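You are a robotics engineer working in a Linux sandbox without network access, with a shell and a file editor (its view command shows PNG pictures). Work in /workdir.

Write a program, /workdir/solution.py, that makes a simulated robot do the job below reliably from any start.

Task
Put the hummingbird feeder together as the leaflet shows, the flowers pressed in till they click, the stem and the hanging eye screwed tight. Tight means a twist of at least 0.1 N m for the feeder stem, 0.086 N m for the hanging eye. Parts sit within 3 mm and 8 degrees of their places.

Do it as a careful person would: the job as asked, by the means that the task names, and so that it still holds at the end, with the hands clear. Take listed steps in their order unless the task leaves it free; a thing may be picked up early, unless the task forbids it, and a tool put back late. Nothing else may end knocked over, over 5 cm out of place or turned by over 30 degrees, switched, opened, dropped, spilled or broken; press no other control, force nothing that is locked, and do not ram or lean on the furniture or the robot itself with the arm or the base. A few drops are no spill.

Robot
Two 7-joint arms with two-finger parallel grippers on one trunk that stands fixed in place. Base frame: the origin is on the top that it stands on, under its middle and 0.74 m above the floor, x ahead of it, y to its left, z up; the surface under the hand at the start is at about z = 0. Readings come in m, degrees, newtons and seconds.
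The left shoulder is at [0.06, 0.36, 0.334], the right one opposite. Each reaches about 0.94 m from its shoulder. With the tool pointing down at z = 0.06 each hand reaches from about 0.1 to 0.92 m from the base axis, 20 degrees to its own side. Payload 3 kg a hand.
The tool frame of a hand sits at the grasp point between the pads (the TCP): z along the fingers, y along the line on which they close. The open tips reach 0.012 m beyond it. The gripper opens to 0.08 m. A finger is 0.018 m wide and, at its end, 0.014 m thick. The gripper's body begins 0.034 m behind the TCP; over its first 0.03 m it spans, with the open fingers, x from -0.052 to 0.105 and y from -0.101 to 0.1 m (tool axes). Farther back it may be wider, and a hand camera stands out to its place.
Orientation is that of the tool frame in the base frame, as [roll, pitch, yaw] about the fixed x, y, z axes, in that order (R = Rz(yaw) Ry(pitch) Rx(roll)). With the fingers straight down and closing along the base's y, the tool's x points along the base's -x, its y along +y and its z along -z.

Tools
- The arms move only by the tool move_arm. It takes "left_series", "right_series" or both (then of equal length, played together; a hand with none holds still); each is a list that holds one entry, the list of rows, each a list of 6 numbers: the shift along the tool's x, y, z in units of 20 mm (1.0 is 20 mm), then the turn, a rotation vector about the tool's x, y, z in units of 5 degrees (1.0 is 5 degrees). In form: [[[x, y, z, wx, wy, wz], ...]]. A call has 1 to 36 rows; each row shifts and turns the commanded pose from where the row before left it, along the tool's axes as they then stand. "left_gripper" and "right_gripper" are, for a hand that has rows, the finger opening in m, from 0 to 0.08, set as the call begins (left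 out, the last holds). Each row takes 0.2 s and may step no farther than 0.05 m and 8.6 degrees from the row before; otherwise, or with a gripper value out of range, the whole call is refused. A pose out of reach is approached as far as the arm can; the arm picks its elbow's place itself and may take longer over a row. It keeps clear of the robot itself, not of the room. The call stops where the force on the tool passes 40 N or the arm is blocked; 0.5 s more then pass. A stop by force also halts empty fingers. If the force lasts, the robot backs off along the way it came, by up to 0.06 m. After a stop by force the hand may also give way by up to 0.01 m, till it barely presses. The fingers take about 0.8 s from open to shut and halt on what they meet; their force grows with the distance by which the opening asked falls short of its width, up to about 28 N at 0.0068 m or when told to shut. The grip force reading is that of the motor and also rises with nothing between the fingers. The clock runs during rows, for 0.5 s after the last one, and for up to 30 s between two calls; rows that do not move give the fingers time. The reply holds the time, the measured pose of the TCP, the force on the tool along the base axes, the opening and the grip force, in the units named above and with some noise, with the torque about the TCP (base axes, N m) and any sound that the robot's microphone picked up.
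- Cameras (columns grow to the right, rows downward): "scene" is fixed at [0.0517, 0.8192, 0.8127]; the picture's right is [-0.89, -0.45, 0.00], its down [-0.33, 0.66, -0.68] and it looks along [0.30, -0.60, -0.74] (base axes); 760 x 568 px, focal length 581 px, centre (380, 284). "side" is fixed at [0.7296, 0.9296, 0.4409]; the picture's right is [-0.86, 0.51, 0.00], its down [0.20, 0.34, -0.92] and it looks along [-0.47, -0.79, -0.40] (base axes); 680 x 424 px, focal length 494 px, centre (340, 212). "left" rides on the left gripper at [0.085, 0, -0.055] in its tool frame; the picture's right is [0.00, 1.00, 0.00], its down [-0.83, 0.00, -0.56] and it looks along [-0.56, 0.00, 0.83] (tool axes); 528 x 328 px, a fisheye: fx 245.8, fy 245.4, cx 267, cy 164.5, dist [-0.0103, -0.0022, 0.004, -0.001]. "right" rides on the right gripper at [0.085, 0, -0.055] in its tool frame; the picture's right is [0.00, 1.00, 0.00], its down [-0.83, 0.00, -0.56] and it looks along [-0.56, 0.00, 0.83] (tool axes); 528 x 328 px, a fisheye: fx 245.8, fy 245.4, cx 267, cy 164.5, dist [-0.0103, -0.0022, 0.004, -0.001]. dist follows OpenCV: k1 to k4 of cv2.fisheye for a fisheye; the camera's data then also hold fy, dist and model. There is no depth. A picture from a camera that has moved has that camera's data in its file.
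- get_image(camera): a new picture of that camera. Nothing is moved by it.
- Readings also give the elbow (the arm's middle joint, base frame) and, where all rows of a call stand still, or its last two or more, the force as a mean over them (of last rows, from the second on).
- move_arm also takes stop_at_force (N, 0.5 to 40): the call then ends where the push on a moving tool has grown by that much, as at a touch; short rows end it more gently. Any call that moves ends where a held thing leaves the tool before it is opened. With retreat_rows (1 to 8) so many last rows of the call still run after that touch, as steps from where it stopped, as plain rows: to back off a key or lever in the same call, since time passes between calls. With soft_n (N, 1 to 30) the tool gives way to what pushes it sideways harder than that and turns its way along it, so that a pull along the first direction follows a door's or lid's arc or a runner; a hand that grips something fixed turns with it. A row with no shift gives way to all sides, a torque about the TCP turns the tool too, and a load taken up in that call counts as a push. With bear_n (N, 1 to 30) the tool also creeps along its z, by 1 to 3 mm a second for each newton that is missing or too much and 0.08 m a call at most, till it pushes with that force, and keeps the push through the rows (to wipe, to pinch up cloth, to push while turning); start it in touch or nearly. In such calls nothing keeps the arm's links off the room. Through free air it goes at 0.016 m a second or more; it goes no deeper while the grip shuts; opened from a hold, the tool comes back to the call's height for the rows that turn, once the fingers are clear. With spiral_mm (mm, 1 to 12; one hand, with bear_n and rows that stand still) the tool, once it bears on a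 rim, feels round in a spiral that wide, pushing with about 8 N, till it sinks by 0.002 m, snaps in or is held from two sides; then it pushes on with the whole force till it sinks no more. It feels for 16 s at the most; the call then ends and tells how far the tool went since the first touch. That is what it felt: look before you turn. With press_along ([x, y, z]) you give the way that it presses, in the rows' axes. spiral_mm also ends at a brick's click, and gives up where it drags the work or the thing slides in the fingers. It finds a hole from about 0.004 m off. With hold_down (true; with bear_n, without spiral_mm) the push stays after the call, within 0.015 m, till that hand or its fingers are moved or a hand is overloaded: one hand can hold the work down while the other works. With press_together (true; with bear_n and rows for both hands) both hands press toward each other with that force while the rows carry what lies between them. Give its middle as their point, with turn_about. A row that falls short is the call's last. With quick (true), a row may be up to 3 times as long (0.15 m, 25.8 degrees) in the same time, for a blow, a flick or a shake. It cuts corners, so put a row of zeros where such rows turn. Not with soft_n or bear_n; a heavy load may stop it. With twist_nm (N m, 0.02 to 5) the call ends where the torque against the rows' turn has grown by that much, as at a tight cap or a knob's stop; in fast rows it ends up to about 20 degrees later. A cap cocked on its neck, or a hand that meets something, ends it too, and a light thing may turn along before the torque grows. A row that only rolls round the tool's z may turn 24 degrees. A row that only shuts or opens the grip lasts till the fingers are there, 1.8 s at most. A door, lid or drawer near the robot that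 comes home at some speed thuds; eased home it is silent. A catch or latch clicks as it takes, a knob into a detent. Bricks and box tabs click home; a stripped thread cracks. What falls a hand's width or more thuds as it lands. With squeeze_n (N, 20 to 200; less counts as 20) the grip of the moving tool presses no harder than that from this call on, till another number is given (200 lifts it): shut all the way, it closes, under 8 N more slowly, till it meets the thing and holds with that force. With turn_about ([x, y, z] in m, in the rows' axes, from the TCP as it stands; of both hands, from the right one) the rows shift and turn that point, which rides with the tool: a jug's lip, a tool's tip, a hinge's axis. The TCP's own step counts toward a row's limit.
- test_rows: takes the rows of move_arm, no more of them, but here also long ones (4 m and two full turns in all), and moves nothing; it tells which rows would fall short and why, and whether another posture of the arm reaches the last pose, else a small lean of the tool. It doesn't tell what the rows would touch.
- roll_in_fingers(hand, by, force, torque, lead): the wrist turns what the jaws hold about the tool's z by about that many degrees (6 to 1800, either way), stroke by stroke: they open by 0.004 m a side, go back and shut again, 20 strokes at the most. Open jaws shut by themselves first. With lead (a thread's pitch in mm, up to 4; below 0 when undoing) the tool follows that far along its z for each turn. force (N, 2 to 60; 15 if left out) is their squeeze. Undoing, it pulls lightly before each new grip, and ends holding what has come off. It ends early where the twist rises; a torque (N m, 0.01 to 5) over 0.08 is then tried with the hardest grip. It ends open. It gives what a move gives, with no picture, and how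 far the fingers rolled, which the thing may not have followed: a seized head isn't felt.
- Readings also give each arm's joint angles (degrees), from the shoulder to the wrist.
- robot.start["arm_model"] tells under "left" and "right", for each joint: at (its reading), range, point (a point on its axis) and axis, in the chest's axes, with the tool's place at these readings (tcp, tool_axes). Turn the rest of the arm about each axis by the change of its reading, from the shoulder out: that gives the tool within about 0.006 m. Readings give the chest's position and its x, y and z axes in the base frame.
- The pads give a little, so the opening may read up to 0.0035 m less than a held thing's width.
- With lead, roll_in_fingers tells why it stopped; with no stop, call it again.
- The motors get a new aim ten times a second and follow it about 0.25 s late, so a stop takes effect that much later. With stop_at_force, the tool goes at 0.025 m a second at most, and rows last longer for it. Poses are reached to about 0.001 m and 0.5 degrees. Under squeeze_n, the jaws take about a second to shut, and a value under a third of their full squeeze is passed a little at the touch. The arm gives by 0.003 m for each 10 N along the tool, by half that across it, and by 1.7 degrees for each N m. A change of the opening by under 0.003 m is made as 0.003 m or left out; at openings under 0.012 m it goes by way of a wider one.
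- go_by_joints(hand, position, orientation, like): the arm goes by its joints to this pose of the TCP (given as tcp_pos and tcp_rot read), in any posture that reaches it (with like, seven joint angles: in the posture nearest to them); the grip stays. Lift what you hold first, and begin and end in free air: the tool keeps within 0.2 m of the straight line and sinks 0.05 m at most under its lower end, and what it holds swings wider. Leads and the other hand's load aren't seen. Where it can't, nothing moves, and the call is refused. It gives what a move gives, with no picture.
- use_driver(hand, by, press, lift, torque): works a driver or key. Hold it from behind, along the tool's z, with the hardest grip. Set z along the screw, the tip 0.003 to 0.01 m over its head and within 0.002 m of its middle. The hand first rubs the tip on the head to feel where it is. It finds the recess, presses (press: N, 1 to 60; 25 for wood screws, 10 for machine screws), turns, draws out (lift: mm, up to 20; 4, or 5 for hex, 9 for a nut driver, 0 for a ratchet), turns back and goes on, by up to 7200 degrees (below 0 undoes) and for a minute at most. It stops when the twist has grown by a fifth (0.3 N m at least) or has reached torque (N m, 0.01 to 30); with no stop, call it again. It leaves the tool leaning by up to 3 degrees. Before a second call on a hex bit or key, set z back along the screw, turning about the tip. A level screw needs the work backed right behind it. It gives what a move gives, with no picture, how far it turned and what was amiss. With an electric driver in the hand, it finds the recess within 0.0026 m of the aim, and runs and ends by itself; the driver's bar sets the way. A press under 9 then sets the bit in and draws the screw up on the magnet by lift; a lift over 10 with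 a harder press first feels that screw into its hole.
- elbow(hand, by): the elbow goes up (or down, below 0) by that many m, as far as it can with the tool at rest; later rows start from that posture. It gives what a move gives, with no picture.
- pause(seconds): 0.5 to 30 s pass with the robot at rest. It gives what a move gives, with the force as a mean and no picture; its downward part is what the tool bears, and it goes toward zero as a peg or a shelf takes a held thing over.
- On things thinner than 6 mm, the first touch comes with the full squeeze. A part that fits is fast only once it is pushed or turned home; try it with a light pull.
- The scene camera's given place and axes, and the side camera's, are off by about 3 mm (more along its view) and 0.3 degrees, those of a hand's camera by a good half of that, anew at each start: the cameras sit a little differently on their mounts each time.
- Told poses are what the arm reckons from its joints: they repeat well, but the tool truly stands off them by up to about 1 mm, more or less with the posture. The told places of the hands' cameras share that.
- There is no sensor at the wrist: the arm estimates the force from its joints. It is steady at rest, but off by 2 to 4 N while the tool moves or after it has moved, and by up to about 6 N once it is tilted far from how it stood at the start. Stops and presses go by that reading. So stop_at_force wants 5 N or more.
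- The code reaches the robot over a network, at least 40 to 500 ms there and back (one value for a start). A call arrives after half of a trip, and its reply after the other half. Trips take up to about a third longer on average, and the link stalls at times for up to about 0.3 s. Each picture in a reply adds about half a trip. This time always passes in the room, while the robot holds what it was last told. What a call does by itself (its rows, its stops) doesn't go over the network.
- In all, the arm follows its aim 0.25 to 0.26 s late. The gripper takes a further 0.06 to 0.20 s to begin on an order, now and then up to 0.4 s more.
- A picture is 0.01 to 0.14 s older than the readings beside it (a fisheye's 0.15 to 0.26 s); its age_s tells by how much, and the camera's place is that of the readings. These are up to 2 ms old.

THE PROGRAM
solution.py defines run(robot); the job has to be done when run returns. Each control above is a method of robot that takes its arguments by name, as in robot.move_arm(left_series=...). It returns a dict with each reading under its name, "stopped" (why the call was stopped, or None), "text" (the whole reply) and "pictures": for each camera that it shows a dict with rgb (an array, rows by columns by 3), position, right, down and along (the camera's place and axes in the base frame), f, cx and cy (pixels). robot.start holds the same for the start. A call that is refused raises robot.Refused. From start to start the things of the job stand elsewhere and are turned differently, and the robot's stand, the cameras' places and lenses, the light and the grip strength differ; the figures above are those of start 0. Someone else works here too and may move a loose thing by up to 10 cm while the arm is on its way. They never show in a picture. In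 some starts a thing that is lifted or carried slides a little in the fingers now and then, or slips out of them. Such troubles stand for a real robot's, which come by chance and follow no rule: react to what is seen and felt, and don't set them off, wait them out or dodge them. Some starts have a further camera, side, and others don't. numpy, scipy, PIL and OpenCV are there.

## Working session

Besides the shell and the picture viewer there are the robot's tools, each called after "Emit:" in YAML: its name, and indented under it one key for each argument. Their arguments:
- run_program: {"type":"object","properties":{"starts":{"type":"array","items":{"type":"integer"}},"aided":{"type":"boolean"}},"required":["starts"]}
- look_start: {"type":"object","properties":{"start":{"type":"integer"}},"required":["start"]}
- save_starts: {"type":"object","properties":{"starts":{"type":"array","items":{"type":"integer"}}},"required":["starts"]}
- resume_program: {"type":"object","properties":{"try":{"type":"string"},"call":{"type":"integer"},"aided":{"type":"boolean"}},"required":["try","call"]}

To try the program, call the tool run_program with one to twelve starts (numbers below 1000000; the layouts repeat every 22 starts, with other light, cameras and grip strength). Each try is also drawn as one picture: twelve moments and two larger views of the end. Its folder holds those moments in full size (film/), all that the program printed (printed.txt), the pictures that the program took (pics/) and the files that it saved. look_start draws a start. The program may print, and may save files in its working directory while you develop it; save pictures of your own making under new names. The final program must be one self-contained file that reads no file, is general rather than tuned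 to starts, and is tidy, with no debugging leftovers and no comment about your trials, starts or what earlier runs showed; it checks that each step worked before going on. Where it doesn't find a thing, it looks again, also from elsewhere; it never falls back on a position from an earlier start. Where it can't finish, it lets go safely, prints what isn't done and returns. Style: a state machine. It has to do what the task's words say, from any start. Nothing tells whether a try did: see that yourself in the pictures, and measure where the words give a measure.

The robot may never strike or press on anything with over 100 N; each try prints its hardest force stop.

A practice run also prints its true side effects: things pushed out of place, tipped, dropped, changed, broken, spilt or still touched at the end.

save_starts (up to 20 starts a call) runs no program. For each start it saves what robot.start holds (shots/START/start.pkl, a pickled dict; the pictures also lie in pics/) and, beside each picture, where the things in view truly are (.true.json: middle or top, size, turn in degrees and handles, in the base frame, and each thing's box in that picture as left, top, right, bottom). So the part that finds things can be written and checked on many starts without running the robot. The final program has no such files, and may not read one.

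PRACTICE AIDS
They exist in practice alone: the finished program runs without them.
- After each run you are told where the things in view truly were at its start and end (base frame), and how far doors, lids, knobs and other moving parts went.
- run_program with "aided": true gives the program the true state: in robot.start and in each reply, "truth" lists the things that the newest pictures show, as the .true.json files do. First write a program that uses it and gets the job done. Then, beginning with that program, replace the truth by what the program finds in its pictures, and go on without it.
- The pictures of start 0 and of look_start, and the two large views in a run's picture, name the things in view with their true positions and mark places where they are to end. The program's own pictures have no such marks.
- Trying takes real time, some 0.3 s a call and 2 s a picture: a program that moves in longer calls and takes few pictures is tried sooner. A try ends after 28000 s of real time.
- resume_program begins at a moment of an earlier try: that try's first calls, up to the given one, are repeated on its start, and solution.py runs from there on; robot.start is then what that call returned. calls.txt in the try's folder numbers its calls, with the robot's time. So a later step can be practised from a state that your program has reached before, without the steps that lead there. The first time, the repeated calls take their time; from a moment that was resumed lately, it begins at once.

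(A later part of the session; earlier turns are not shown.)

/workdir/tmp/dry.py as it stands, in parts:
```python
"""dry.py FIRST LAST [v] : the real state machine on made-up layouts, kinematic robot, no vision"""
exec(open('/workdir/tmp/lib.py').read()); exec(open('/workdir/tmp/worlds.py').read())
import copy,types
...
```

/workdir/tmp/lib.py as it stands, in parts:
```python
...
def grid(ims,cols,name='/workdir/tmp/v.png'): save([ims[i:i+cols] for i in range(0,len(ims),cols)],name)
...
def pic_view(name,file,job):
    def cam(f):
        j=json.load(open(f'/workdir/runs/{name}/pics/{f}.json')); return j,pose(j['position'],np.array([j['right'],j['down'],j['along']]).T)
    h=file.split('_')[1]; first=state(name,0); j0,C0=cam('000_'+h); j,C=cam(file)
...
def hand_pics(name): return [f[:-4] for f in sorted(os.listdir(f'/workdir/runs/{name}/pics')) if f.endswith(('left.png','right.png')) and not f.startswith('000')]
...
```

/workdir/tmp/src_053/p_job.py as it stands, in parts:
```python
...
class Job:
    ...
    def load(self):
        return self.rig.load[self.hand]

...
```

Emit:
run_program:
  starts: [477,478,479,480,481,482,483,484,485,486,487,488]

```text
start 477: the program ran to its end; ended at 1572 s after 948 calls; force stops 0; side effects: none; picture: runs/053_start477/film.png
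truly, at the start (base frame, m): feeder basin middle [0.325, 0.204, 0.032], turned -92.0 degrees; feeder cover middle [0.258, 0.442, 0.011], turned -102.0 degrees; perch middle [0.131, 0.133, 0.009], turned -62.0 degrees; perch middle [0.512, -0.036, 0.009], turned 52.0 degrees; perch middle [0.48, 0.11, 0.009], turned -76.0 degrees; perch middle [0.289, -0.314, 0.009], turned -85.0 degrees; rain guard middle [0.666, 0.556, 0.024], turned -27.0 degrees; bead middle [0.399, 0.529, 0.009], turned -49.0 degrees; ant moat middle [0.327, 0.635, 0.015], turned 78.0 degrees; feeding flower middle [0.216, 0.0, 0.012], turned 111.0 degrees; feeding flower middle [0.334, 0.055, 0.012], turned -137.0 degrees; feeding flower middle [0.183, -0.137, 0.012], turned -3.0 degrees; feeding flower middle [0.206, -0.252, 0.012], turned 156.0 degrees; feeder stem middle [0.408, -0.068, 0.081], turned -90.0 degrees; hanging eye middle [0.527, 0.295, 0.012], turned 79.0 degrees; leaflet middle [0.666, 0.174, 0.133], turned -90.0 degrees
truly, at the end (base frame, m): feeder basin middle [0.328, 0.207, 0.032], turned -92.0 degrees; feeder cover middle [0.328, 0.206, 0.045], turned 178.0 degrees; perch middle [0.324, 0.103, 0.028], turned -92.0 degrees; perch middle [0.224, 0.21, 0.028], turned 178.0 degrees; perch middle [0.431, 0.203, 0.028], turned -2.0 degrees; perch middle [0.332, 0.31, 0.028], turned 88.0 degrees; rain guard middle [0.328, 0.206, 0.126], turned -159.0 degrees; bead middle [0.327, 0.207, 0.159], turned -131.0 degrees; ant moat middle [0.328, 0.207, 0.183], turned -33.0 degrees; feeding flower middle [0.381, 0.204, 0.044], turned 11.0 degrees; feeding flower middle [0.325, 0.153, 0.044], turned -162.0 degrees; feeding flower middle [0.33, 0.259, 0.044], turned 138.0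 degrees; feeding flower middle [0.275, 0.209, 0.044], turned 146.0 degrees; feeder stem middle [0.328, 0.207, 0.131], turned 64.0 degrees; hanging eye middle [0.328, 0.207, 0.218], turned -154.0 degrees; short herb box middle [0.407, -0.887, 0.086], turned -90.0 degrees

start 478: the program ran to its end; ended at 1766 s after 1106 calls; force stops 0; side effects: none; picture: runs/053_start478/film.png
truly, at the start (base frame, m): feeder basin middle [0.29, 0.186, 0.032], turned 179.0 degrees; feeder cover middle [0.216, 0.419, 0.011], turned 76.0 degrees; perch middle [0.556, -0.169, 0.009], turned -34.0 degrees; perch middle [0.073, -0.203, 0.009], turned 88.0 degrees; perch middle [0.435, -0.215, 0.025], turned 118.0 degrees; perch middle [0.173, -0.182, 0.009], turned -62.0 degrees; rain guard middle [0.565, 0.416, 0.024], turned -85.0 degrees; bead middle [0.41, 0.573, 0.009], turned 55.0 degrees; ant moat middle [0.219, 0.585, 0.015], turned -153.0 degrees; feeding flower middle [0.456, -0.019, 0.012], turned 28.0 degrees; feeding flower middle [0.487, 0.102, 0.012], turned 117.0 degrees; feeding flower middle [0.407, 0.096, 0.012], turned -64.0 degrees; feeding flower middle [0.201, -0.078, 0.012], turned 58.0 degrees; feeder stem middle [0.408, -0.068, 0.081], turned -90.0 degrees; hanging eye middle [0.364, 0.491, 0.012], turned 28.0 degrees; leaflet middle [0.661, 0.101, 0.133], turned -86.0 degrees
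truly, at the end (base frame, m): feeder basin middle [0.296, 0.2, 0.032], turned 179.0 degrees; feeder cover middle [0.296, 0.199, 0.045], turned -1.0 degrees; perch middle [0.193, 0.201, 0.028], turned 179.0 degrees; perch middle [0.297, 0.303, 0.028], turned 89.0 degrees; perch middle [0.4, 0.199, 0.028], turned -1.0 degrees; perch middle [0.295, 0.096, 0.028], turned -91.0 degrees; rain guard middle [0.296, 0.199, 0.126], turned 162.0 degrees; bead middle [0.296, 0.199, 0.159], turned -33.0 degrees; ant moat middle [0.296, 0.199, 0.183], turned 85.0 degrees; feeding flower middle [0.243, 0.2, 0.044], turned -93.0 degrees; feeding flower middle [0.349, 0.199, 0.044], turned 90.0 degrees; feeding flower middle [0.295, 0.146, 0.044], turned 99.0 degrees; feeding flower middle [0.297, 0.252, 0.044], turned 78.0 degrees; feeder stem middle [0.296, 0.2, 0.131], turned 109.0 degrees; hanging eye middle [0.296, 0.2, 0.218], turned 65.0 degrees; short herb box middle [0.407, -0.887, 0.086], turned -90.0 degrees

start 479: the program ran to its end; ended at 1306 s after 926 calls; force stops 0; side effects: none; picture: runs/053_start479/film.png
truly, at the start (base frame, m): feeder basin middle [0.342, 0.072, 0.032], turned -91.0 degrees; feeder cover middle [0.365, 0.3, 0.011], turned -173.0 degrees; perch middle [0.492, -0.195, 0.009], turned -88.0 degrees; perch middle [0.35, -0.438, 0.009], turned -73.0 degrees; perch middle [0.477, -0.026, 0.009], turned 160.0 degrees; perch middle [0.338, -0.317, 0.026], turned -90.0 degrees; rain guard middle [0.596, 0.379, 0.024], turned 82.0 degrees; bead middle [0.258, 0.594, 0.009], turned 122.0 degrees; ant moat middle [0.354, 0.438, 0.015], turned 15.0 degrees; feeding flower middle [0.452, -0.244, 0.012], turned 93.0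 degrees; feeding flower middle [0.232, -0.372, 0.012], turned -136.0 degrees; feeding flower middle [0.2, -0.049, 0.012], turned -62.0 degrees; feeding flower middle [0.214, -0.128, 0.012], turned -39.0 degrees; feeder stem middle [0.408, -0.168, 0.081], turned -90.0 degrees; hanging eye middle [0.282, 0.497, 0.012], turned -121.0 degrees; leaflet middle [0.654, 0.032, 0.133], turned -94.0 degrees
truly, at the end (base frame, m): feeder basin middle [0.352, 0.066, 0.032], turned -99.0 degrees; feeder cover middle [0.352, 0.066, 0.045], turned 171.0 degrees; perch middle [0.454, 0.05, 0.028], turned -9.0 degrees; perch middle [0.368, 0.169, 0.028], turned 81.0 degrees; perch middle [0.249, 0.083, 0.028], turned 171.0 degrees; perch middle [0.335, -0.036, 0.028], turned -99.0 degrees; rain guard middle [0.351, 0.066, 0.126], turned -44.0 degrees; bead middle [0.351, 0.066, 0.159], turned -133.0 degrees; ant moat middle [0.351, 0.067, 0.183], turned -30.0 degrees; feeding flower middle [0.36, 0.119, 0.044], turned 133.0 degrees; feeding flower middle [0.299, 0.074, 0.044], turned -159.0 degrees; feeding flower middle [0.344, 0.014, 0.044], turned -47.0 degrees; feeding flower middle [0.404, 0.058, 0.044], turned -99.0 degrees; feeder stem middle [0.352, 0.066, 0.131], turned -66.0 degrees; hanging eye middle [0.352, 0.066, 0.218], turned -174.0 degrees

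start 480: the program ran to its end; ended at 1478 s after 1053 calls; force stops 0; side effects: none; picture: runs/053_start480/film.png
truly, at the start (base frame, m): feeder basin middle [0.335, -0.224, 0.032], turned -92.0 degrees; feeder cover middle [0.217, 0.064, 0.011], turned 43.0 degrees; perch middle [0.499, -0.376, 0.009], turned 167.0 degrees; perch middle [0.534, -0.151, 0.009], turned 32.0 degrees; perch middle [0.112, -0.63, 0.009], turned 27.0 degrees; perch middle [0.325, -0.727, 0.009], turned -61.0 degrees; rain guard middle [0.43, 0.043, 0.024], turned -105.0 degrees; bead middle [0.516, 0.217, 0.009], turned 24.0 degrees; ant moat middle [0.294, 0.236, 0.015], turned 20.0 degrees; feeding flower middle [0.19, -0.255, 0.012], turned 106.0 degrees; feeding flower middle [0.214, -0.463, 0.012], turned -77.0 degrees; feeding flower middle [0.504, -0.469, 0.012], turned -154.0 degrees; feeding flower middle [0.458, -0.578, 0.012], turned -11.0 degrees; feeder stem middle [0.416, -0.473, 0.081], turned -92.0 degrees; hanging eye middle [0.433, -0.082, 0.012], turned -163.0 degrees; drying block middle [0.342, -0.508, 0.013], turned -92.0 degrees
truly, at the end (base frame, m): feeder basin middle [0.343, -0.234, 0.032], turned -92.0 degrees; feeder cover middle [0.344, -0.235, 0.045], turned -2.0 degrees; perch middle [0.24, -0.231, 0.028], turned 178.0 degrees; perch middle [0.447, -0.238, 0.028], turned -2.0 degrees; perch middle [0.347, -0.131, 0.028], turned 88.0 degrees; perch middle [0.34, -0.338, 0.028], turned -92.0 degrees; rain guard middle [0.343, -0.234, 0.126], turned -107.0 degrees; bead middle [0.343, -0.235, 0.159], turned -95.0 degrees; ant moat middle [0.343, -0.235, 0.183], turned -24.0 degrees; feeding flower middle [0.345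, -0.182, 0.044], turned 160.0 degrees; feeding flower middle [0.342, -0.288, 0.044], turned -40.0 degrees; feeding flower middle [0.397, -0.237, 0.044], turned -112.0 degrees; feeding flower middle [0.291, -0.233, 0.044], turned 8.0 degrees; feeder stem middle [0.343, -0.234, 0.131], turned -16.0 degrees; hanging eye middle [0.343, -0.234, 0.218], turned 165.0 degrees; drying block middle [0.342, -0.508, 0.013], turned -92.0 degrees

start 481: the program ran to its end; ended at 1536 s after 1071 calls; force stops 0; side effects: none; picture: runs/053_start481/film.png
truly, at the start (base frame, m): feeder basin middle [0.347, 0.038, 0.032], turned -89.0 degrees; feeder cover middle [0.289, 0.337, 0.011], turned -75.0 degrees; perch middle [0.096, -0.198, 0.009], turned 179.0 degrees; perch middle [0.419, -0.442, 0.009], turned -64.0 degrees; perch middle [0.115, -0.078, 0.009], turned -56.0 degrees; perch middle [0.186, -0.437, 0.009], turned -159.0 degrees; rain guard middle [0.51, 0.316, 0.024], turned -100.0 degrees; bead middle [0.386, 0.208, 0.009], turned -16.0 degrees; ant moat middle [0.312, 0.484, 0.015], turned -74.0 degrees; feeding flower middle [0.473, -0.238, 0.012], turned -118.0 degrees; feeding flower middle [0.54, -0.064, 0.012], turned -48.0 degrees; feeding flower middle [0.456, -0.135, 0.012], turned -77.0 degrees; feeding flower middle [0.196, -0.261, 0.012], turned 25.0 degrees; feeder stem middle [0.405, -0.205, 0.081], turned -90.0 degrees; hanging eye middle [0.388, 0.483, 0.012], turned -72.0 degrees; leaflet middle [0.679, -0.044, 0.133], turned -89.0 degrees
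truly, at the end (base frame, m): feeder basin middle [0.354, 0.037, 0.032], turned -89.0 degrees; feeder cover middle [0.353, 0.037, 0.045], turned 1.0 degrees; perch middle [0.457, 0.039, 0.028], turned 1.0 degrees; perch middle [0.25, 0.036, 0.028], turned -179.0 degrees; perch middle [0.352, 0.141, 0.028], turned 91.0 degrees; perch middle [0.355, -0.066, 0.028], turned -89.0 degrees; rain guard middle [0.353, 0.037, 0.126], turned -172.0 degrees; bead middle [0.353, 0.038, 0.159], turned 0.0 degrees; ant moat middle [0.354, 0.037, 0.183], turned -164.0 degrees; feeding flower middle [0.406, 0.038, 0.044], turned -88.0 degrees; feeding flower middle [0.352, 0.09, 0.044], turned 2.0 degrees; feeding flower middle [0.354, -0.016, 0.044], turned -100.0 degrees; feeding flower middle [0.3, 0.036, 0.044], turned 153.0 degrees; feeder stem middle [0.354, 0.037, 0.131], turned -70.0 degrees; hanging eye middle [0.354, 0.037, 0.218], turned -171.0 degrees

start 482: the program ran to its end; ended at 1668 s after 1120 calls; force stops 0; side effects: none; picture: runs/053_start482/film.png
truly, at the start (base frame, m): feeder basin middle [0.17, 0.174, 0.032], turned 84.0 degrees; feeder cover middle [0.335, 0.43, 0.011], turned -3.0 degrees; perch middle [0.18, -0.158, 0.009], turned -134.0 degrees; perch middle [0.362, -0.083, 0.026], turned -90.0 degrees; perch middle [0.512, 0.001, 0.009], turned -62.0 degrees; perch middle [0.135, -0.222, 0.009], turned 55.0 degrees; rain guard middle [0.446, 0.196, 0.024], turned 14.0 degrees; bead middle [0.499, 0.498, 0.009], turned -133.0 degrees; ant moat middle [0.452, 0.602, 0.015], turned -139.0 degrees; feeding flower middle [0.294, -0.303, 0.012], turned 54.0 degrees; feeding flower middle [0.427, 0.048, 0.012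], turned -53.0 degrees; feeding flower middle [0.176, -0.004, 0.012], turned 37.0 degrees; feeding flower middle [0.474, -0.131, 0.012], turned 156.0 degrees; feeder stem middle [0.432, -0.07, 0.081], turned -90.0 degrees; hanging eye middle [0.469, 0.722, 0.012], turned -33.0 degrees; leaflet middle [0.661, 0.137, 0.133], turned -94.0 degrees
truly, at the end (base frame, m): feeder basin middle [0.223, 0.166, 0.032], turned 84.0 degrees; feeder cover middle [0.224, 0.166, 0.045], turned 85.0 degrees; perch middle [0.213, 0.063, 0.028], turned -96.0 degrees; perch middle [0.326, 0.156, 0.028], turned -6.0 degrees; perch middle [0.233, 0.269, 0.028], turned 84.0 degrees; perch middle [0.12, 0.176, 0.028], turned 174.0 degrees; rain guard middle [0.223, 0.166, 0.126], turned 37.0 degrees; bead middle [0.223, 0.166, 0.159], turned 165.0 degrees; ant moat middle [0.223, 0.166, 0.183], turned 120.0 degrees; feeding flower middle [0.228, 0.219, 0.044], turned -166.0 degrees; feeding flower middle [0.276, 0.161, 0.044], turned -35.0 degrees; feeding flower middle [0.219, 0.113, 0.044], turned 36.0 degrees; feeding flower middle [0.171, 0.17, 0.044], turned 66.0 degrees; feeder stem middle [0.223, 0.166, 0.131], turned 57.0 degrees; hanging eye middle [0.223, 0.166, 0.218], turned -152.0 degrees; short herb box middle [0.407, -0.887, 0.086], turned -90.0 degrees

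start 483: the program ran to its end; ended at 1497 s after 1059 calls; force stops 0; side effects: none; picture: runs/053_start483/film.png
truly, at the start (base frame, m): feeder basin middle [0.369, 0.214, 0.032], turned 159.0 degrees; feeder cover middle [0.22, 0.468, 0.011], turned -104.0 degrees; perch middle [0.464, -0.314, 0.009], turned 35.0 degrees; perch middle [0.185, -0.057, 0.009], turned 172.0 degrees; perch middle [0.117, -0.184, 0.009], turned 98.0 degrees; perch middle [0.146, 0.084, 0.009], turned -11.0 degrees; rain guard middle [0.594, 0.571, 0.024], turned -7.0 degrees; bead middle [0.353, 0.445, 0.009], turned -156.0 degrees; ant moat middle [0.12, 0.642, 0.015], turned -126.0 degrees; feeding flower middle [0.175, 0.195, 0.012], turned 94.0 degrees; feeding flower middle [0.504, -0.009, 0.012], turned 172.0 degrees; feeding flower middle [0.413, 0.068, 0.012], turned 179.0 degrees; feeding flower middle [0.299, -0.304, 0.012], turned -55.0 degrees; feeder stem middle [0.443, -0.068, 0.081], turned -90.0 degrees; hanging eye middle [0.327, 0.618, 0.012], turned -110.0 degrees; drying block middle [0.37, -0.105, 0.013], turned -90.0 degrees
truly, at the end (base frame, m): feeder basin middle [0.378, 0.217, 0.032], turned 159.0 degrees; feeder cover middle [0.378, 0.216, 0.045], turned -112.0 degrees; perch middle [0.415, 0.313, 0.028], turned 69.0 degrees; perch middle [0.34, 0.12, 0.028], turned -111.0 degrees; perch middle [0.281, 0.254, 0.028], turned 159.0 degrees; perch middle [0.474, 0.179, 0.028], turned -21.0 degrees; rain guard middle [0.378, 0.216, 0.126], turned -100.0 degrees; bead middle [0.378, 0.216, 0.159], turned 170.0 degrees; ant moat middle [0.377, 0.216, 0.183], turned 119.0 degrees; feeding flower middle [0.358, 0.167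, 0.044], turned 17.0 degrees; feeding flower middle [0.398, 0.265, 0.044], turned 159.0 degrees; feeding flower middle [0.427, 0.196, 0.044], turned -34.0 degrees; feeding flower middle [0.329, 0.236, 0.044], turned -31.0 degrees; feeder stem middle [0.378, 0.217, 0.131], turned 31.0 degrees; hanging eye middle [0.378, 0.217, 0.218], turned -168.0 degrees; short herb box middle [0.407, -0.887, 0.086], turned -90.0 degrees

start 484: the program ran to its end; ended at 2226 s after 1469 calls; force stops 0; side effects: none; picture: runs/053_start484/film.png
truly, at the start (base frame, m): feeder basin middle [0.214, 0.117, 0.032], turned -170.0 degrees; feeder cover middle [0.22, 0.371, 0.011], turned -176.0 degrees; perch middle [0.338, -0.113, 0.026], turned -90.0 degrees; perch middle [0.484, -0.134, 0.009], turned -71.0 degrees; perch middle [0.408, -0.378, 0.009], turned -153.0 degrees; perch middle [0.342, -0.37, 0.014], turned 53.0 degrees; rain guard middle [0.411, 0.348, 0.024], turned -76.0 degrees; bead middle [0.464, 0.543, 0.009], turned 73.0 degrees; ant moat middle [0.287, 0.542, 0.015], turned -139.0 degrees; feeding flower middle [0.447, 0.06, 0.012], turned 130.0 degrees; feeding flower middle [0.176, -0.184, 0.012], turned 155.0 degrees; feeding flower middle [0.169, -0.317, 0.012], turned -168.0 degrees; feeding flower middle [0.424, -0.007, 0.012], turned -10.0 degrees; feeder stem middle [0.408, -0.168, 0.081], turned -90.0 degrees; hanging eye middle [0.567, 0.463, 0.012], turned 135.0 degrees; leaflet middle [0.631, 0.031, 0.133], turned -91.0 degrees
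truly, at the end (base frame, m): feeder basin middle [0.213, 0.134, 0.032], turned -176.0 degrees; feeder cover middle [0.213, 0.134, 0.045], turned -175.0 degrees; perch middle [0.221, 0.031, 0.028], turned -86.0 degrees; perch middle [0.205, 0.237, 0.028], turned 94.0 degrees; perch middle [0.11, 0.126, 0.028], turned -176.0 degrees; perch middle [0.316, 0.141, 0.028], turned 4.0 degrees; rain guard middle [0.213, 0.134, 0.126], turned -129.0 degrees; bead middle [0.213, 0.134, 0.159], turned -58.0 degrees; ant moat middle [0.213, 0.134, 0.183], turned 115.0 degrees; feeding flower middle [0.218, 0.081, 0.044], turned 164.0 degrees; feeding flower middle [0.16, 0.13, 0.044], turned 54.0 degrees; feeding flower middle [0.209, 0.187, 0.044], turned 5.0 degrees; feeding flower middle [0.266, 0.139, 0.044], turned -5.0 degrees; feeder stem middle [0.213, 0.134, 0.131], turned 72.0 degrees; hanging eye middle [0.213, 0.134, 0.218], turned -154.0 degrees

start 485: the program ran to its end; ended at 1540 s after 1036 calls; force stops 0; side effects: none; picture: runs/053_start485/film.png
truly, at the start (base frame, m): feeder basin middle [0.219, 0.169, 0.032], turned 160.0 degrees; feeder cover middle [0.262, 0.422, 0.011], turned -103.0 degrees; perch middle [0.136, -0.143, 0.009], turned 68.0 degrees; perch middle [0.415, 0.073, 0.009], turned -25.0 degrees; perch middle [0.529, -0.064, 0.009], turned -34.0 degrees; perch middle [0.474, -0.225, 0.009], turned -43.0 degrees; rain guard middle [0.46, 0.408, 0.024], turned -94.0 degrees; bead middle [0.63, 0.6, 0.009], turned -91.0 degrees; ant moat middle [0.261, 0.612, 0.015], turned 23.0 degrees; feeding flower middle [0.477, 0.18, 0.012], turned 70.0 degrees; feeding flower middle [0.332, 0.002, 0.012], turned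 172.0 degrees; feeding flower middle [0.167, -0.036, 0.012], turned -15.0 degrees; feeding flower middle [0.188, -0.291, 0.012], turned -136.0 degrees; feeder stem middle [0.408, -0.118, 0.081], turned -90.0 degrees; hanging eye middle [0.452, 0.529, 0.012], turned -127.0 degrees; leaflet middle [0.667, 0.103, 0.133], turned -93.0 degrees
truly, at the end (base frame, m): feeder basin middle [0.256, 0.152, 0.032], turned 160.0 degrees; feeder cover middle [0.256, 0.152, 0.045], turned -110.0 degrees; perch middle [0.22, 0.054, 0.028], turned -110.0 degrees; perch middle [0.353, 0.116, 0.028], turned -20.0 degrees; perch middle [0.159, 0.187, 0.028], turned 160.0 degrees; perch middle [0.292, 0.249, 0.028], turned 70.0 degrees; rain guard middle [0.255, 0.151, 0.126], turned -148.0 degrees; bead middle [0.255, 0.152, 0.159], turned -98.0 degrees; ant moat middle [0.256, 0.151, 0.183], turned -76.0 degrees; feeding flower middle [0.275, 0.202, 0.044], turned 101.0 degrees; feeding flower middle [0.238, 0.102, 0.044], turned 173.0 degrees; feeding flower middle [0.306, 0.133, 0.044], turned 8.0 degrees; feeding flower middle [0.207, 0.17, 0.044], turned -170.0 degrees; feeder stem middle [0.256, 0.152, 0.131], turned 62.0 degrees; hanging eye middle [0.256, 0.152, 0.218], turned -150.0 degrees

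start 486: the program ran to its end; ended at 1530 s after 942 calls; force stops 0; side effects: none; picture: runs/053_start486/film.png
truly, at the start (base frame, m): feeder basin middle [0.347, 0.003, 0.032], turned -99.0 degrees; feeder cover middle [0.131, 0.155, 0.011], turned -86.0 degrees; perch middle [0.338, -0.213, 0.026], turned -90.0 degrees; perch middle [0.335, -0.499, 0.009], turned -25.0 degrees; perch middle [0.506, -0.23, 0.009], turned 101.0 degrees; perch middle [0.511, -0.135, 0.009], turned -99.0 degrees; rain guard middle [0.363, 0.229, 0.024], turned -61.0 degrees; bead middle [0.343, 0.372, 0.009], turned -159.0 degrees; ant moat middle [0.363, 0.49, 0.015], turned -167.0 degrees; feeding flower middle [0.192, -0.121, 0.012], turned 140.0 degrees; feeding flower middle [0.477, -0.321, 0.012], turned 42.0 degrees; feeding flower middle [0.235, -0.476, 0.012], turned 117.0 degrees; feeding flower middle [0.171, -0.212, 0.012], turned -86.0 degrees; feeder stem middle [0.408, -0.268, 0.081], turned -90.0 degrees; hanging eye middle [0.478, 0.404, 0.012], turned 70.0 degrees; leaflet middle [0.682, 0.052, 0.133], turned -90.0 degrees
truly, at the end (base frame, m): feeder basin middle [0.347, 0.006, 0.032], turned -99.0 degrees; feeder cover middle [0.347, 0.006, 0.045], turned -98.0 degrees; perch middle [0.245, 0.022, 0.028], turned 171.0 degrees; perch middle [0.45, -0.009, 0.028], turned -9.0 degrees; perch middle [0.363, 0.109, 0.028], turned 81.0 degrees; perch middle [0.331, -0.096, 0.028], turned -100.0 degrees; rain guard middle [0.346, 0.006, 0.126], turned -98.0 degrees; bead middle [0.347, 0.007, 0.159], turned 124.0 degrees; ant moat middle [0.347, 0.007, 0.183], turned -99.0 degrees; feeding flower middle [0.4, -0.002, 0.044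], turned -176.0 degrees; feeding flower middle [0.295, 0.014, 0.044], turned 99.0 degrees; feeding flower middle [0.355, 0.058, 0.044], turned -147.0 degrees; feeding flower middle [0.339, -0.046, 0.044], turned 11.0 degrees; feeder stem middle [0.347, 0.006, 0.131], turned -47.0 degrees; hanging eye middle [0.347, 0.006, 0.218], turned -164.0 degrees

start 487: the program ran to its end; ended at 1516 s after 1019 calls; force stops 0; side effects: none; picture: runs/053_start487/film.png
truly, at the start (base frame, m): feeder basin middle [0.329, 0.118, 0.032], turned 5.0 degrees; feeder cover middle [0.311, 0.381, 0.011], turned -158.0 degrees; perch middle [0.498, 0.114, 0.009], turned 7.0 degrees; perch middle [0.316, -0.401, 0.009], turned -80.0 degrees; perch middle [0.118, -0.16, 0.009], turned -86.0 degrees; perch middle [0.402, -0.345, 0.014], turned 152.0 degrees; rain guard middle [0.557, 0.44, 0.024], turned -86.0 degrees; bead middle [0.303, 0.633, 0.009], turned -153.0 degrees; ant moat middle [0.409, 0.634, 0.015], turned 91.0 degrees; feeding flower middle [0.466, -0.039, 0.014], turned 21.0 degrees; feeding flower middle [0.342, -0.325, 0.012], turned -81.0 degrees; feeding flower middle [0.472, -0.109, 0.012], turned 159.0 degrees; feeding flower middle [0.232, -0.255, 0.012], turned -46.0 degrees; feeder stem middle [0.425, -0.114, 0.081], turned -91.0 degrees; hanging eye middle [0.505, 0.563, 0.012], turned -30.0 degrees; leaflet middle [0.674, 0.11, 0.133], turned -90.0 degrees
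truly, at the end (base frame, m): feeder basin middle [0.335, 0.122, 0.032], turned 5.0 degrees; feeder cover middle [0.335, 0.121, 0.045], turned -174.0 degrees; perch middle [0.344, 0.018, 0.028], turned -85.0 degrees; perch middle [0.326, 0.225, 0.028], turned 95.0 degrees; perch middle [0.232, 0.112, 0.028], turned -175.0 degrees; perch middle [0.438, 0.131, 0.028], turned 5.0 degrees; rain guard middle [0.336, 0.122, 0.126], turned 156.0 degrees; bead middle [0.335, 0.122, 0.159], turned 137.0 degrees; ant moat middle [0.335, 0.122, 0.183], turned -20.0 degrees; feeding flower middle [0.388, 0.127, 0.044], turned 76.0 degrees; feeding flower middle [0.282, 0.116, 0.044], turned 97.0 degrees; feeding flower middle [0.33, 0.174, 0.044], turned 47.0 degrees; feeding flower middle [0.34, 0.069, 0.044], turned -93.0 degrees; feeder stem middle [0.335, 0.122, 0.131], turned 49.0 degrees; hanging eye middle [0.335, 0.122, 0.218], turned -159.0 degrees

start 488: the program ran to its end; ended at 1510 s after 998 calls; force stops 0; side effects: none; picture: runs/053_start488/film.png
truly, at the start (base frame, m): feeder basin middle [0.34, 0.201, 0.032], turned -91.0 degrees; feeder cover middle [0.114, 0.521, 0.011], turned -167.0 degrees; perch middle [0.515, -0.002, 0.009], turned 67.0 degrees; perch middle [0.376, -0.283, 0.009], turned 108.0 degrees; perch middle [0.542, -0.219, 0.009], turned -48.0 degrees; perch middle [0.192, -0.082, 0.009], turned 88.0 degrees; rain guard middle [0.404, 0.436, 0.024], turned -15.0 degrees; bead middle [0.176, 0.648, 0.009], turned -60.0 degrees; ant moat middle [0.35, 0.674, 0.015], turned 59.0 degrees; feeding flower middle [0.195, -0.19, 0.012], turned -155.0 degrees; feeding flower middle [0.296, 0.054, 0.012],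 turned -153.0 degrees; feeding flower middle [0.413, 0.057, 0.012], turned -141.0 degrees; feeding flower middle [0.483, -0.111, 0.012], turned -125.0 degrees; feeder stem middle [0.408, -0.068, 0.081], turned -90.0 degrees; hanging eye middle [0.484, 0.571, 0.012], turned -27.0 degrees; leaflet middle [0.675, 0.182, 0.133], turned -92.0 degrees
truly, at the end (base frame, m): feeder basin middle [0.344, 0.207, 0.032], turned -90.0 degrees; feeder cover middle [0.344, 0.207, 0.045], turned 89.0 degrees; perch middle [0.343, 0.103, 0.028], turned -90.0 degrees; perch middle [0.344, 0.311, 0.028], turned 90.0 degrees; perch middle [0.24, 0.207, 0.028], turned 180.0 degrees; perch middle [0.448, 0.207, 0.028], turned 0.0 degrees; rain guard middle [0.344, 0.206, 0.126], turned -60.0 degrees; bead middle [0.344, 0.206, 0.159], turned -142.0 degrees; ant moat middle [0.344, 0.207, 0.183], turned -67.0 degrees; feeding flower middle [0.345, 0.26, 0.044], turned -60.0 degrees; feeding flower middle [0.397, 0.207, 0.044], turned -71.0 degrees; feeding flower middle [0.344, 0.154, 0.044], turned 175.0 degrees; feeding flower middle [0.291, 0.208, 0.044], turned 110.0 degrees; feeder stem middle [0.344, 0.207, 0.131], turned 63.0 degrees; hanging eye middle [0.344, 0.207, 0.218], turned -159.0 degrees; short herb box middle [0.407, -0.887, 0.086], turned -90.0 degrees
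```

```bash
cd /workdir; cmp solution.py tmp/final_053.py && cmp solution.py runs/053_start477/solution.py && echo same; for d in runs/053_start*; do echo "$d printed: $(wc -c < $d/printed.txt) bytes; thud: $(grep -c thud $d/calls.txt); left tool: $(grep -c 'left the tool' $d/calls.txt)"; done; head -5 runs/053_start484/calls.txt; pgrep -af dry.py; grep -c OK tmp/dry_d.txt; grep -v " OK " tmp/dry_d.txt
```

```text
same
runs/053_start477 printed: 0 bytes; thud: 0; left tool: 0
runs/053_start478 printed: 0 bytes; thud: 0; left tool: 0
runs/053_start479 printed: 0 bytes; thud: 0; left tool: 0
runs/053_start480 printed: 0 bytes; thud: 0; left tool: 0
runs/053_start481 printed: 0 bytes; thud: 0; left tool: 0
runs/053_start482 printed: 0 bytes; thud: 0; left tool: 0
runs/053_start483 printed: 0 bytes; thud: 0; left tool: 0
runs/053_start484 printed: 0 bytes; thud: 0; left tool: 0
runs/053_start485 printed: 0 bytes; thud: 0; left tool: 0
runs/053_start486 printed: 0 bytes; thud: 0; left tool: 0
runs/053_start487 printed: 0 bytes; thud: 0; left tool: 0
runs/053_start488 printed: 0 bytes; thud: 0; left tool: 0
1 1.8 s move_arm
2 3.2 s move_arm
3 6.0 s go_by_joints
4 8.2 s go_by_joints
5 9.3 s pause
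34
```

View /workdir/runs/053_start484/film.png

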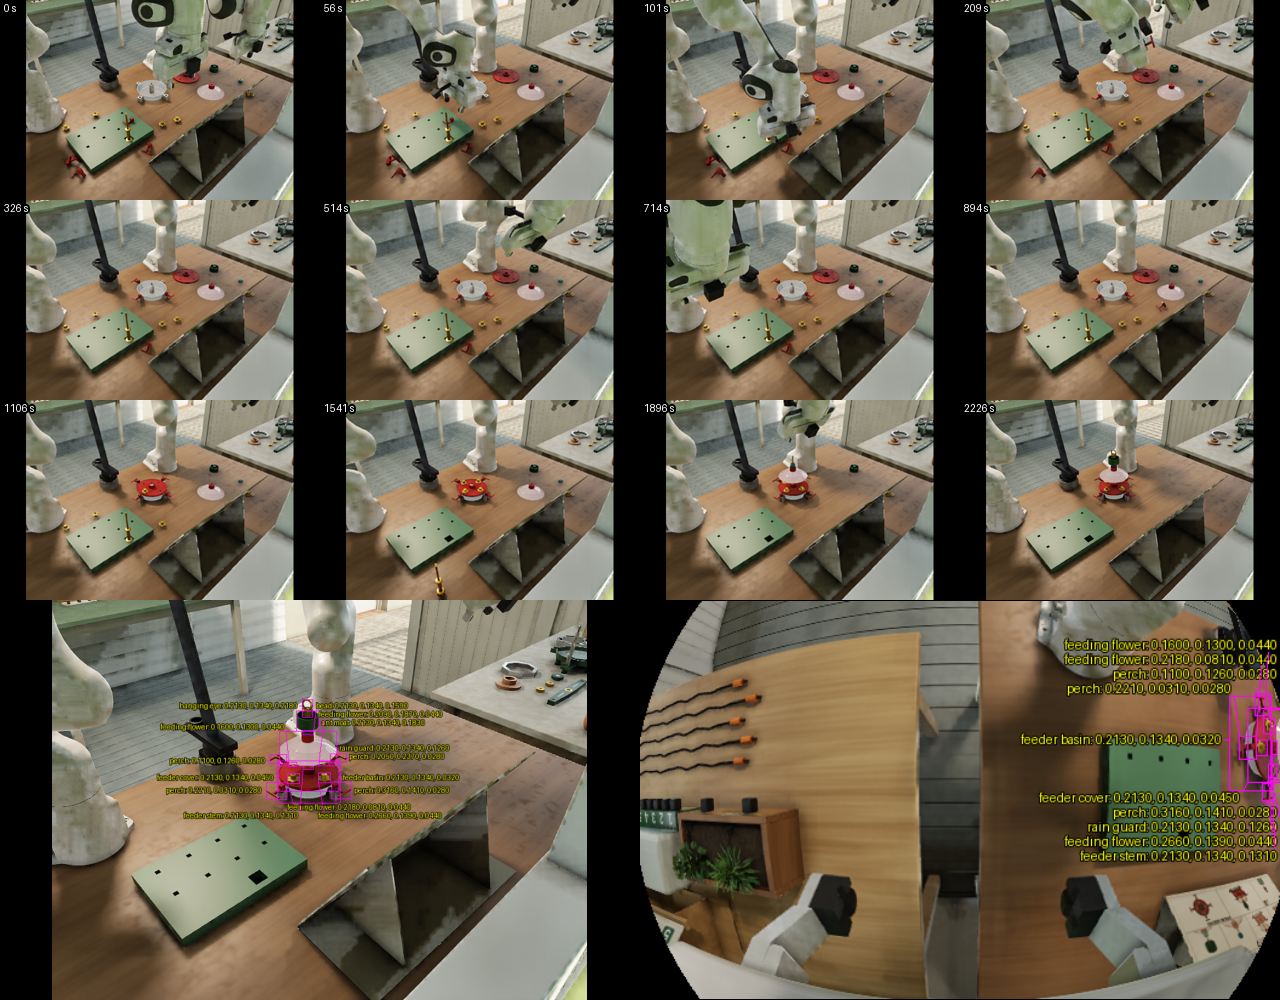

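```bash
cd /workdir; ls runs/053_start484; ls runs/053_start484/pics | head -8; cat runs/053_start484/pics/$(ls runs/053_start484/pics | grep json | sed -n 8p) | cut -c1-600; cat > tmp/t115.py <<'E'
import glob,json,os,sys,numpy as np
for d in sorted(glob.glob('/workdir/runs/%s_start*'%sys.argv[1])):
    calls=[l.split() for l in open(d+'/calls.txt')]
    shots=[(int(c[0]),float(c[1])) for c in calls if c[3]=='get_image']
    files=[f for f in sorted(glob.glob(d+'/pics/*.json'),key=lambda f:int(os.path.basename(f).split('_')[0])) if not os.path.basename(f).startswith('000') and '.true' not in f]
    out=[]
    for f in files:
        j=json.load(open(f)); p=np.array(j['position'])
        if abs(p[2]-0.46)<0.01 and f.endswith('left.json') and p[1]>0.5 and p[0]>0.25: out.append(os.path.basename(f)[:-10])
    print(d[-8:],'pictures',len(files),'get_image',len(shots),'surveys at pictures',out)
E
python tmp/t115.py 053
```

```text
calls.txt
film
film.png
pics
printed.txt
solution.py
000_left.json
000_left.png
000_right.json
000_right.png
000_scene.json
000_scene.png
000_side.json
000_side.png
{"position": [0.2789, 0.119, 0.4604], "right": [-0.0032, 1.0, 0.0006], "down": [0.996, 0.0032, 0.0897], "along": [0.0897, 0.0009, -0.996], "f": 245.8, "cx": 267.0, "cy": 164.5, "fy": 245.4, "dist": [-0.0103, -0.0022, 0.004, -0.001], "model": "fisheye", "age_s": 0.177}
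start477 pictures 207 get_image 207 surveys at pictures ['007']
start478 pictures 238 get_image 238 surveys at pictures ['007', '754']
start479 pictures 207 get_image 207 surveys at pictures ['007']
start480 pictures 229 get_image 229 surveys at pictures ['008', '406']
start481 pictures 234 get_image 234 surveys at pictures ['007', '328']
start482 pictures 235 get_image 235 surveys at pictures ['007', '051']
start483 pictures 234 get_image 234 surveys at pictures ['007', '039', '748']
start484 pictures 339 get_image 339 surveys at pictures ['007', '098', '256', '294', '333', '370', '407', '445', '484', '521', '557', '890', '1023']
start485 pictures 221 get_image 221 surveys at pictures ['007', '051']
start486 pictures 208 get_image 208 surveys at pictures ['007']
start487 pictures 227 get_image 227 surveys at pictures ['007', '851']
start488 pictures 215 get_image 215 surveys at pictures ['007']
```

```bash
cd /workdir; export OMP_NUM_THREADS=1 OPENBLAS_NUM_THREADS=1; pkill -f dry.py; grep -c OK tmp/dry_d.txt; wc -l < tmp/dry_d.txt; cat > tmp/t116.py <<'E'
exec(open('/workdir/tmp/lib.py').read())
name,a,b=sys.argv[1],int(sys.argv[2]),int(sys.argv[3]); ims=[]
for f in sorted(hand_pics(name),key=lambda f:int(f.split('_')[0])):
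    n=int(f.split('_')[0])
    if a<=n<=b:
        j=json.load(open(f'/workdir/runs/{name}/pics/{f}.json'))
        if abs(j['position'][2]-0.46)<0.01: continue
        im=np.array(Image.open(f'/workdir/runs/{name}/pics/{f}.png').convert('RGB'))
        if len(sys.argv)>4: im=im[64:264,137:397]
        else: im=cv2.resize(im,(330,205),interpolation=cv2.INTER_AREA)
        im=np.ascontiguousarray(im); cv2.putText(im,f,(2,12),0,0.45,(255,255,255),1); ims.append(im); print(f,np.round(j['position'],2),end='; ')
grid(ims,5 if len(sys.argv)>4 else 4)
E
python tmp/t116.py 053_start484 240 620 c
```

```text
34
34
242_right [ 0.47 -0.14  0.21]; 246_right [ 0.41 -0.11  0.14]; 280_right [ 0.48 -0.15  0.21]; 284_right [ 0.41 -0.11  0.14]; 318_right [ 0.49 -0.15  0.21]; 323_right [ 0.41 -0.11  0.14]; 357_right [ 0.48 -0.15  0.21]; 361_right [ 0.41 -0.11  0.14]; 394_right [ 0.48 -0.15  0.21]; 398_right [ 0.41 -0.11  0.14]; 430_right [ 0.48 -0.15  0.21]; 435_right [ 0.41 -0.11  0.14]; 469_right [ 0.49 -0.15  0.21]; 474_right [ 0.41 -0.11  0.14]; 507_right [ 0.48 -0.15  0.21]; 511_right [ 0.41 -0.11  0.14]; 543_right [ 0.48 -0.15  0.21]; 548_right [ 0.41 -0.11  0.14]; 580_right [ 0.48 -0.15  0.21]; 584_right [ 0.41 -0.11  0.14]; 591_left [ 0.4  -0.11  0.14]; 606_left [0.45 0.2  0.21]; 609_left [0.39 0.26 0.14]; 616_right [0.42 0.11 0.13]; 
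```

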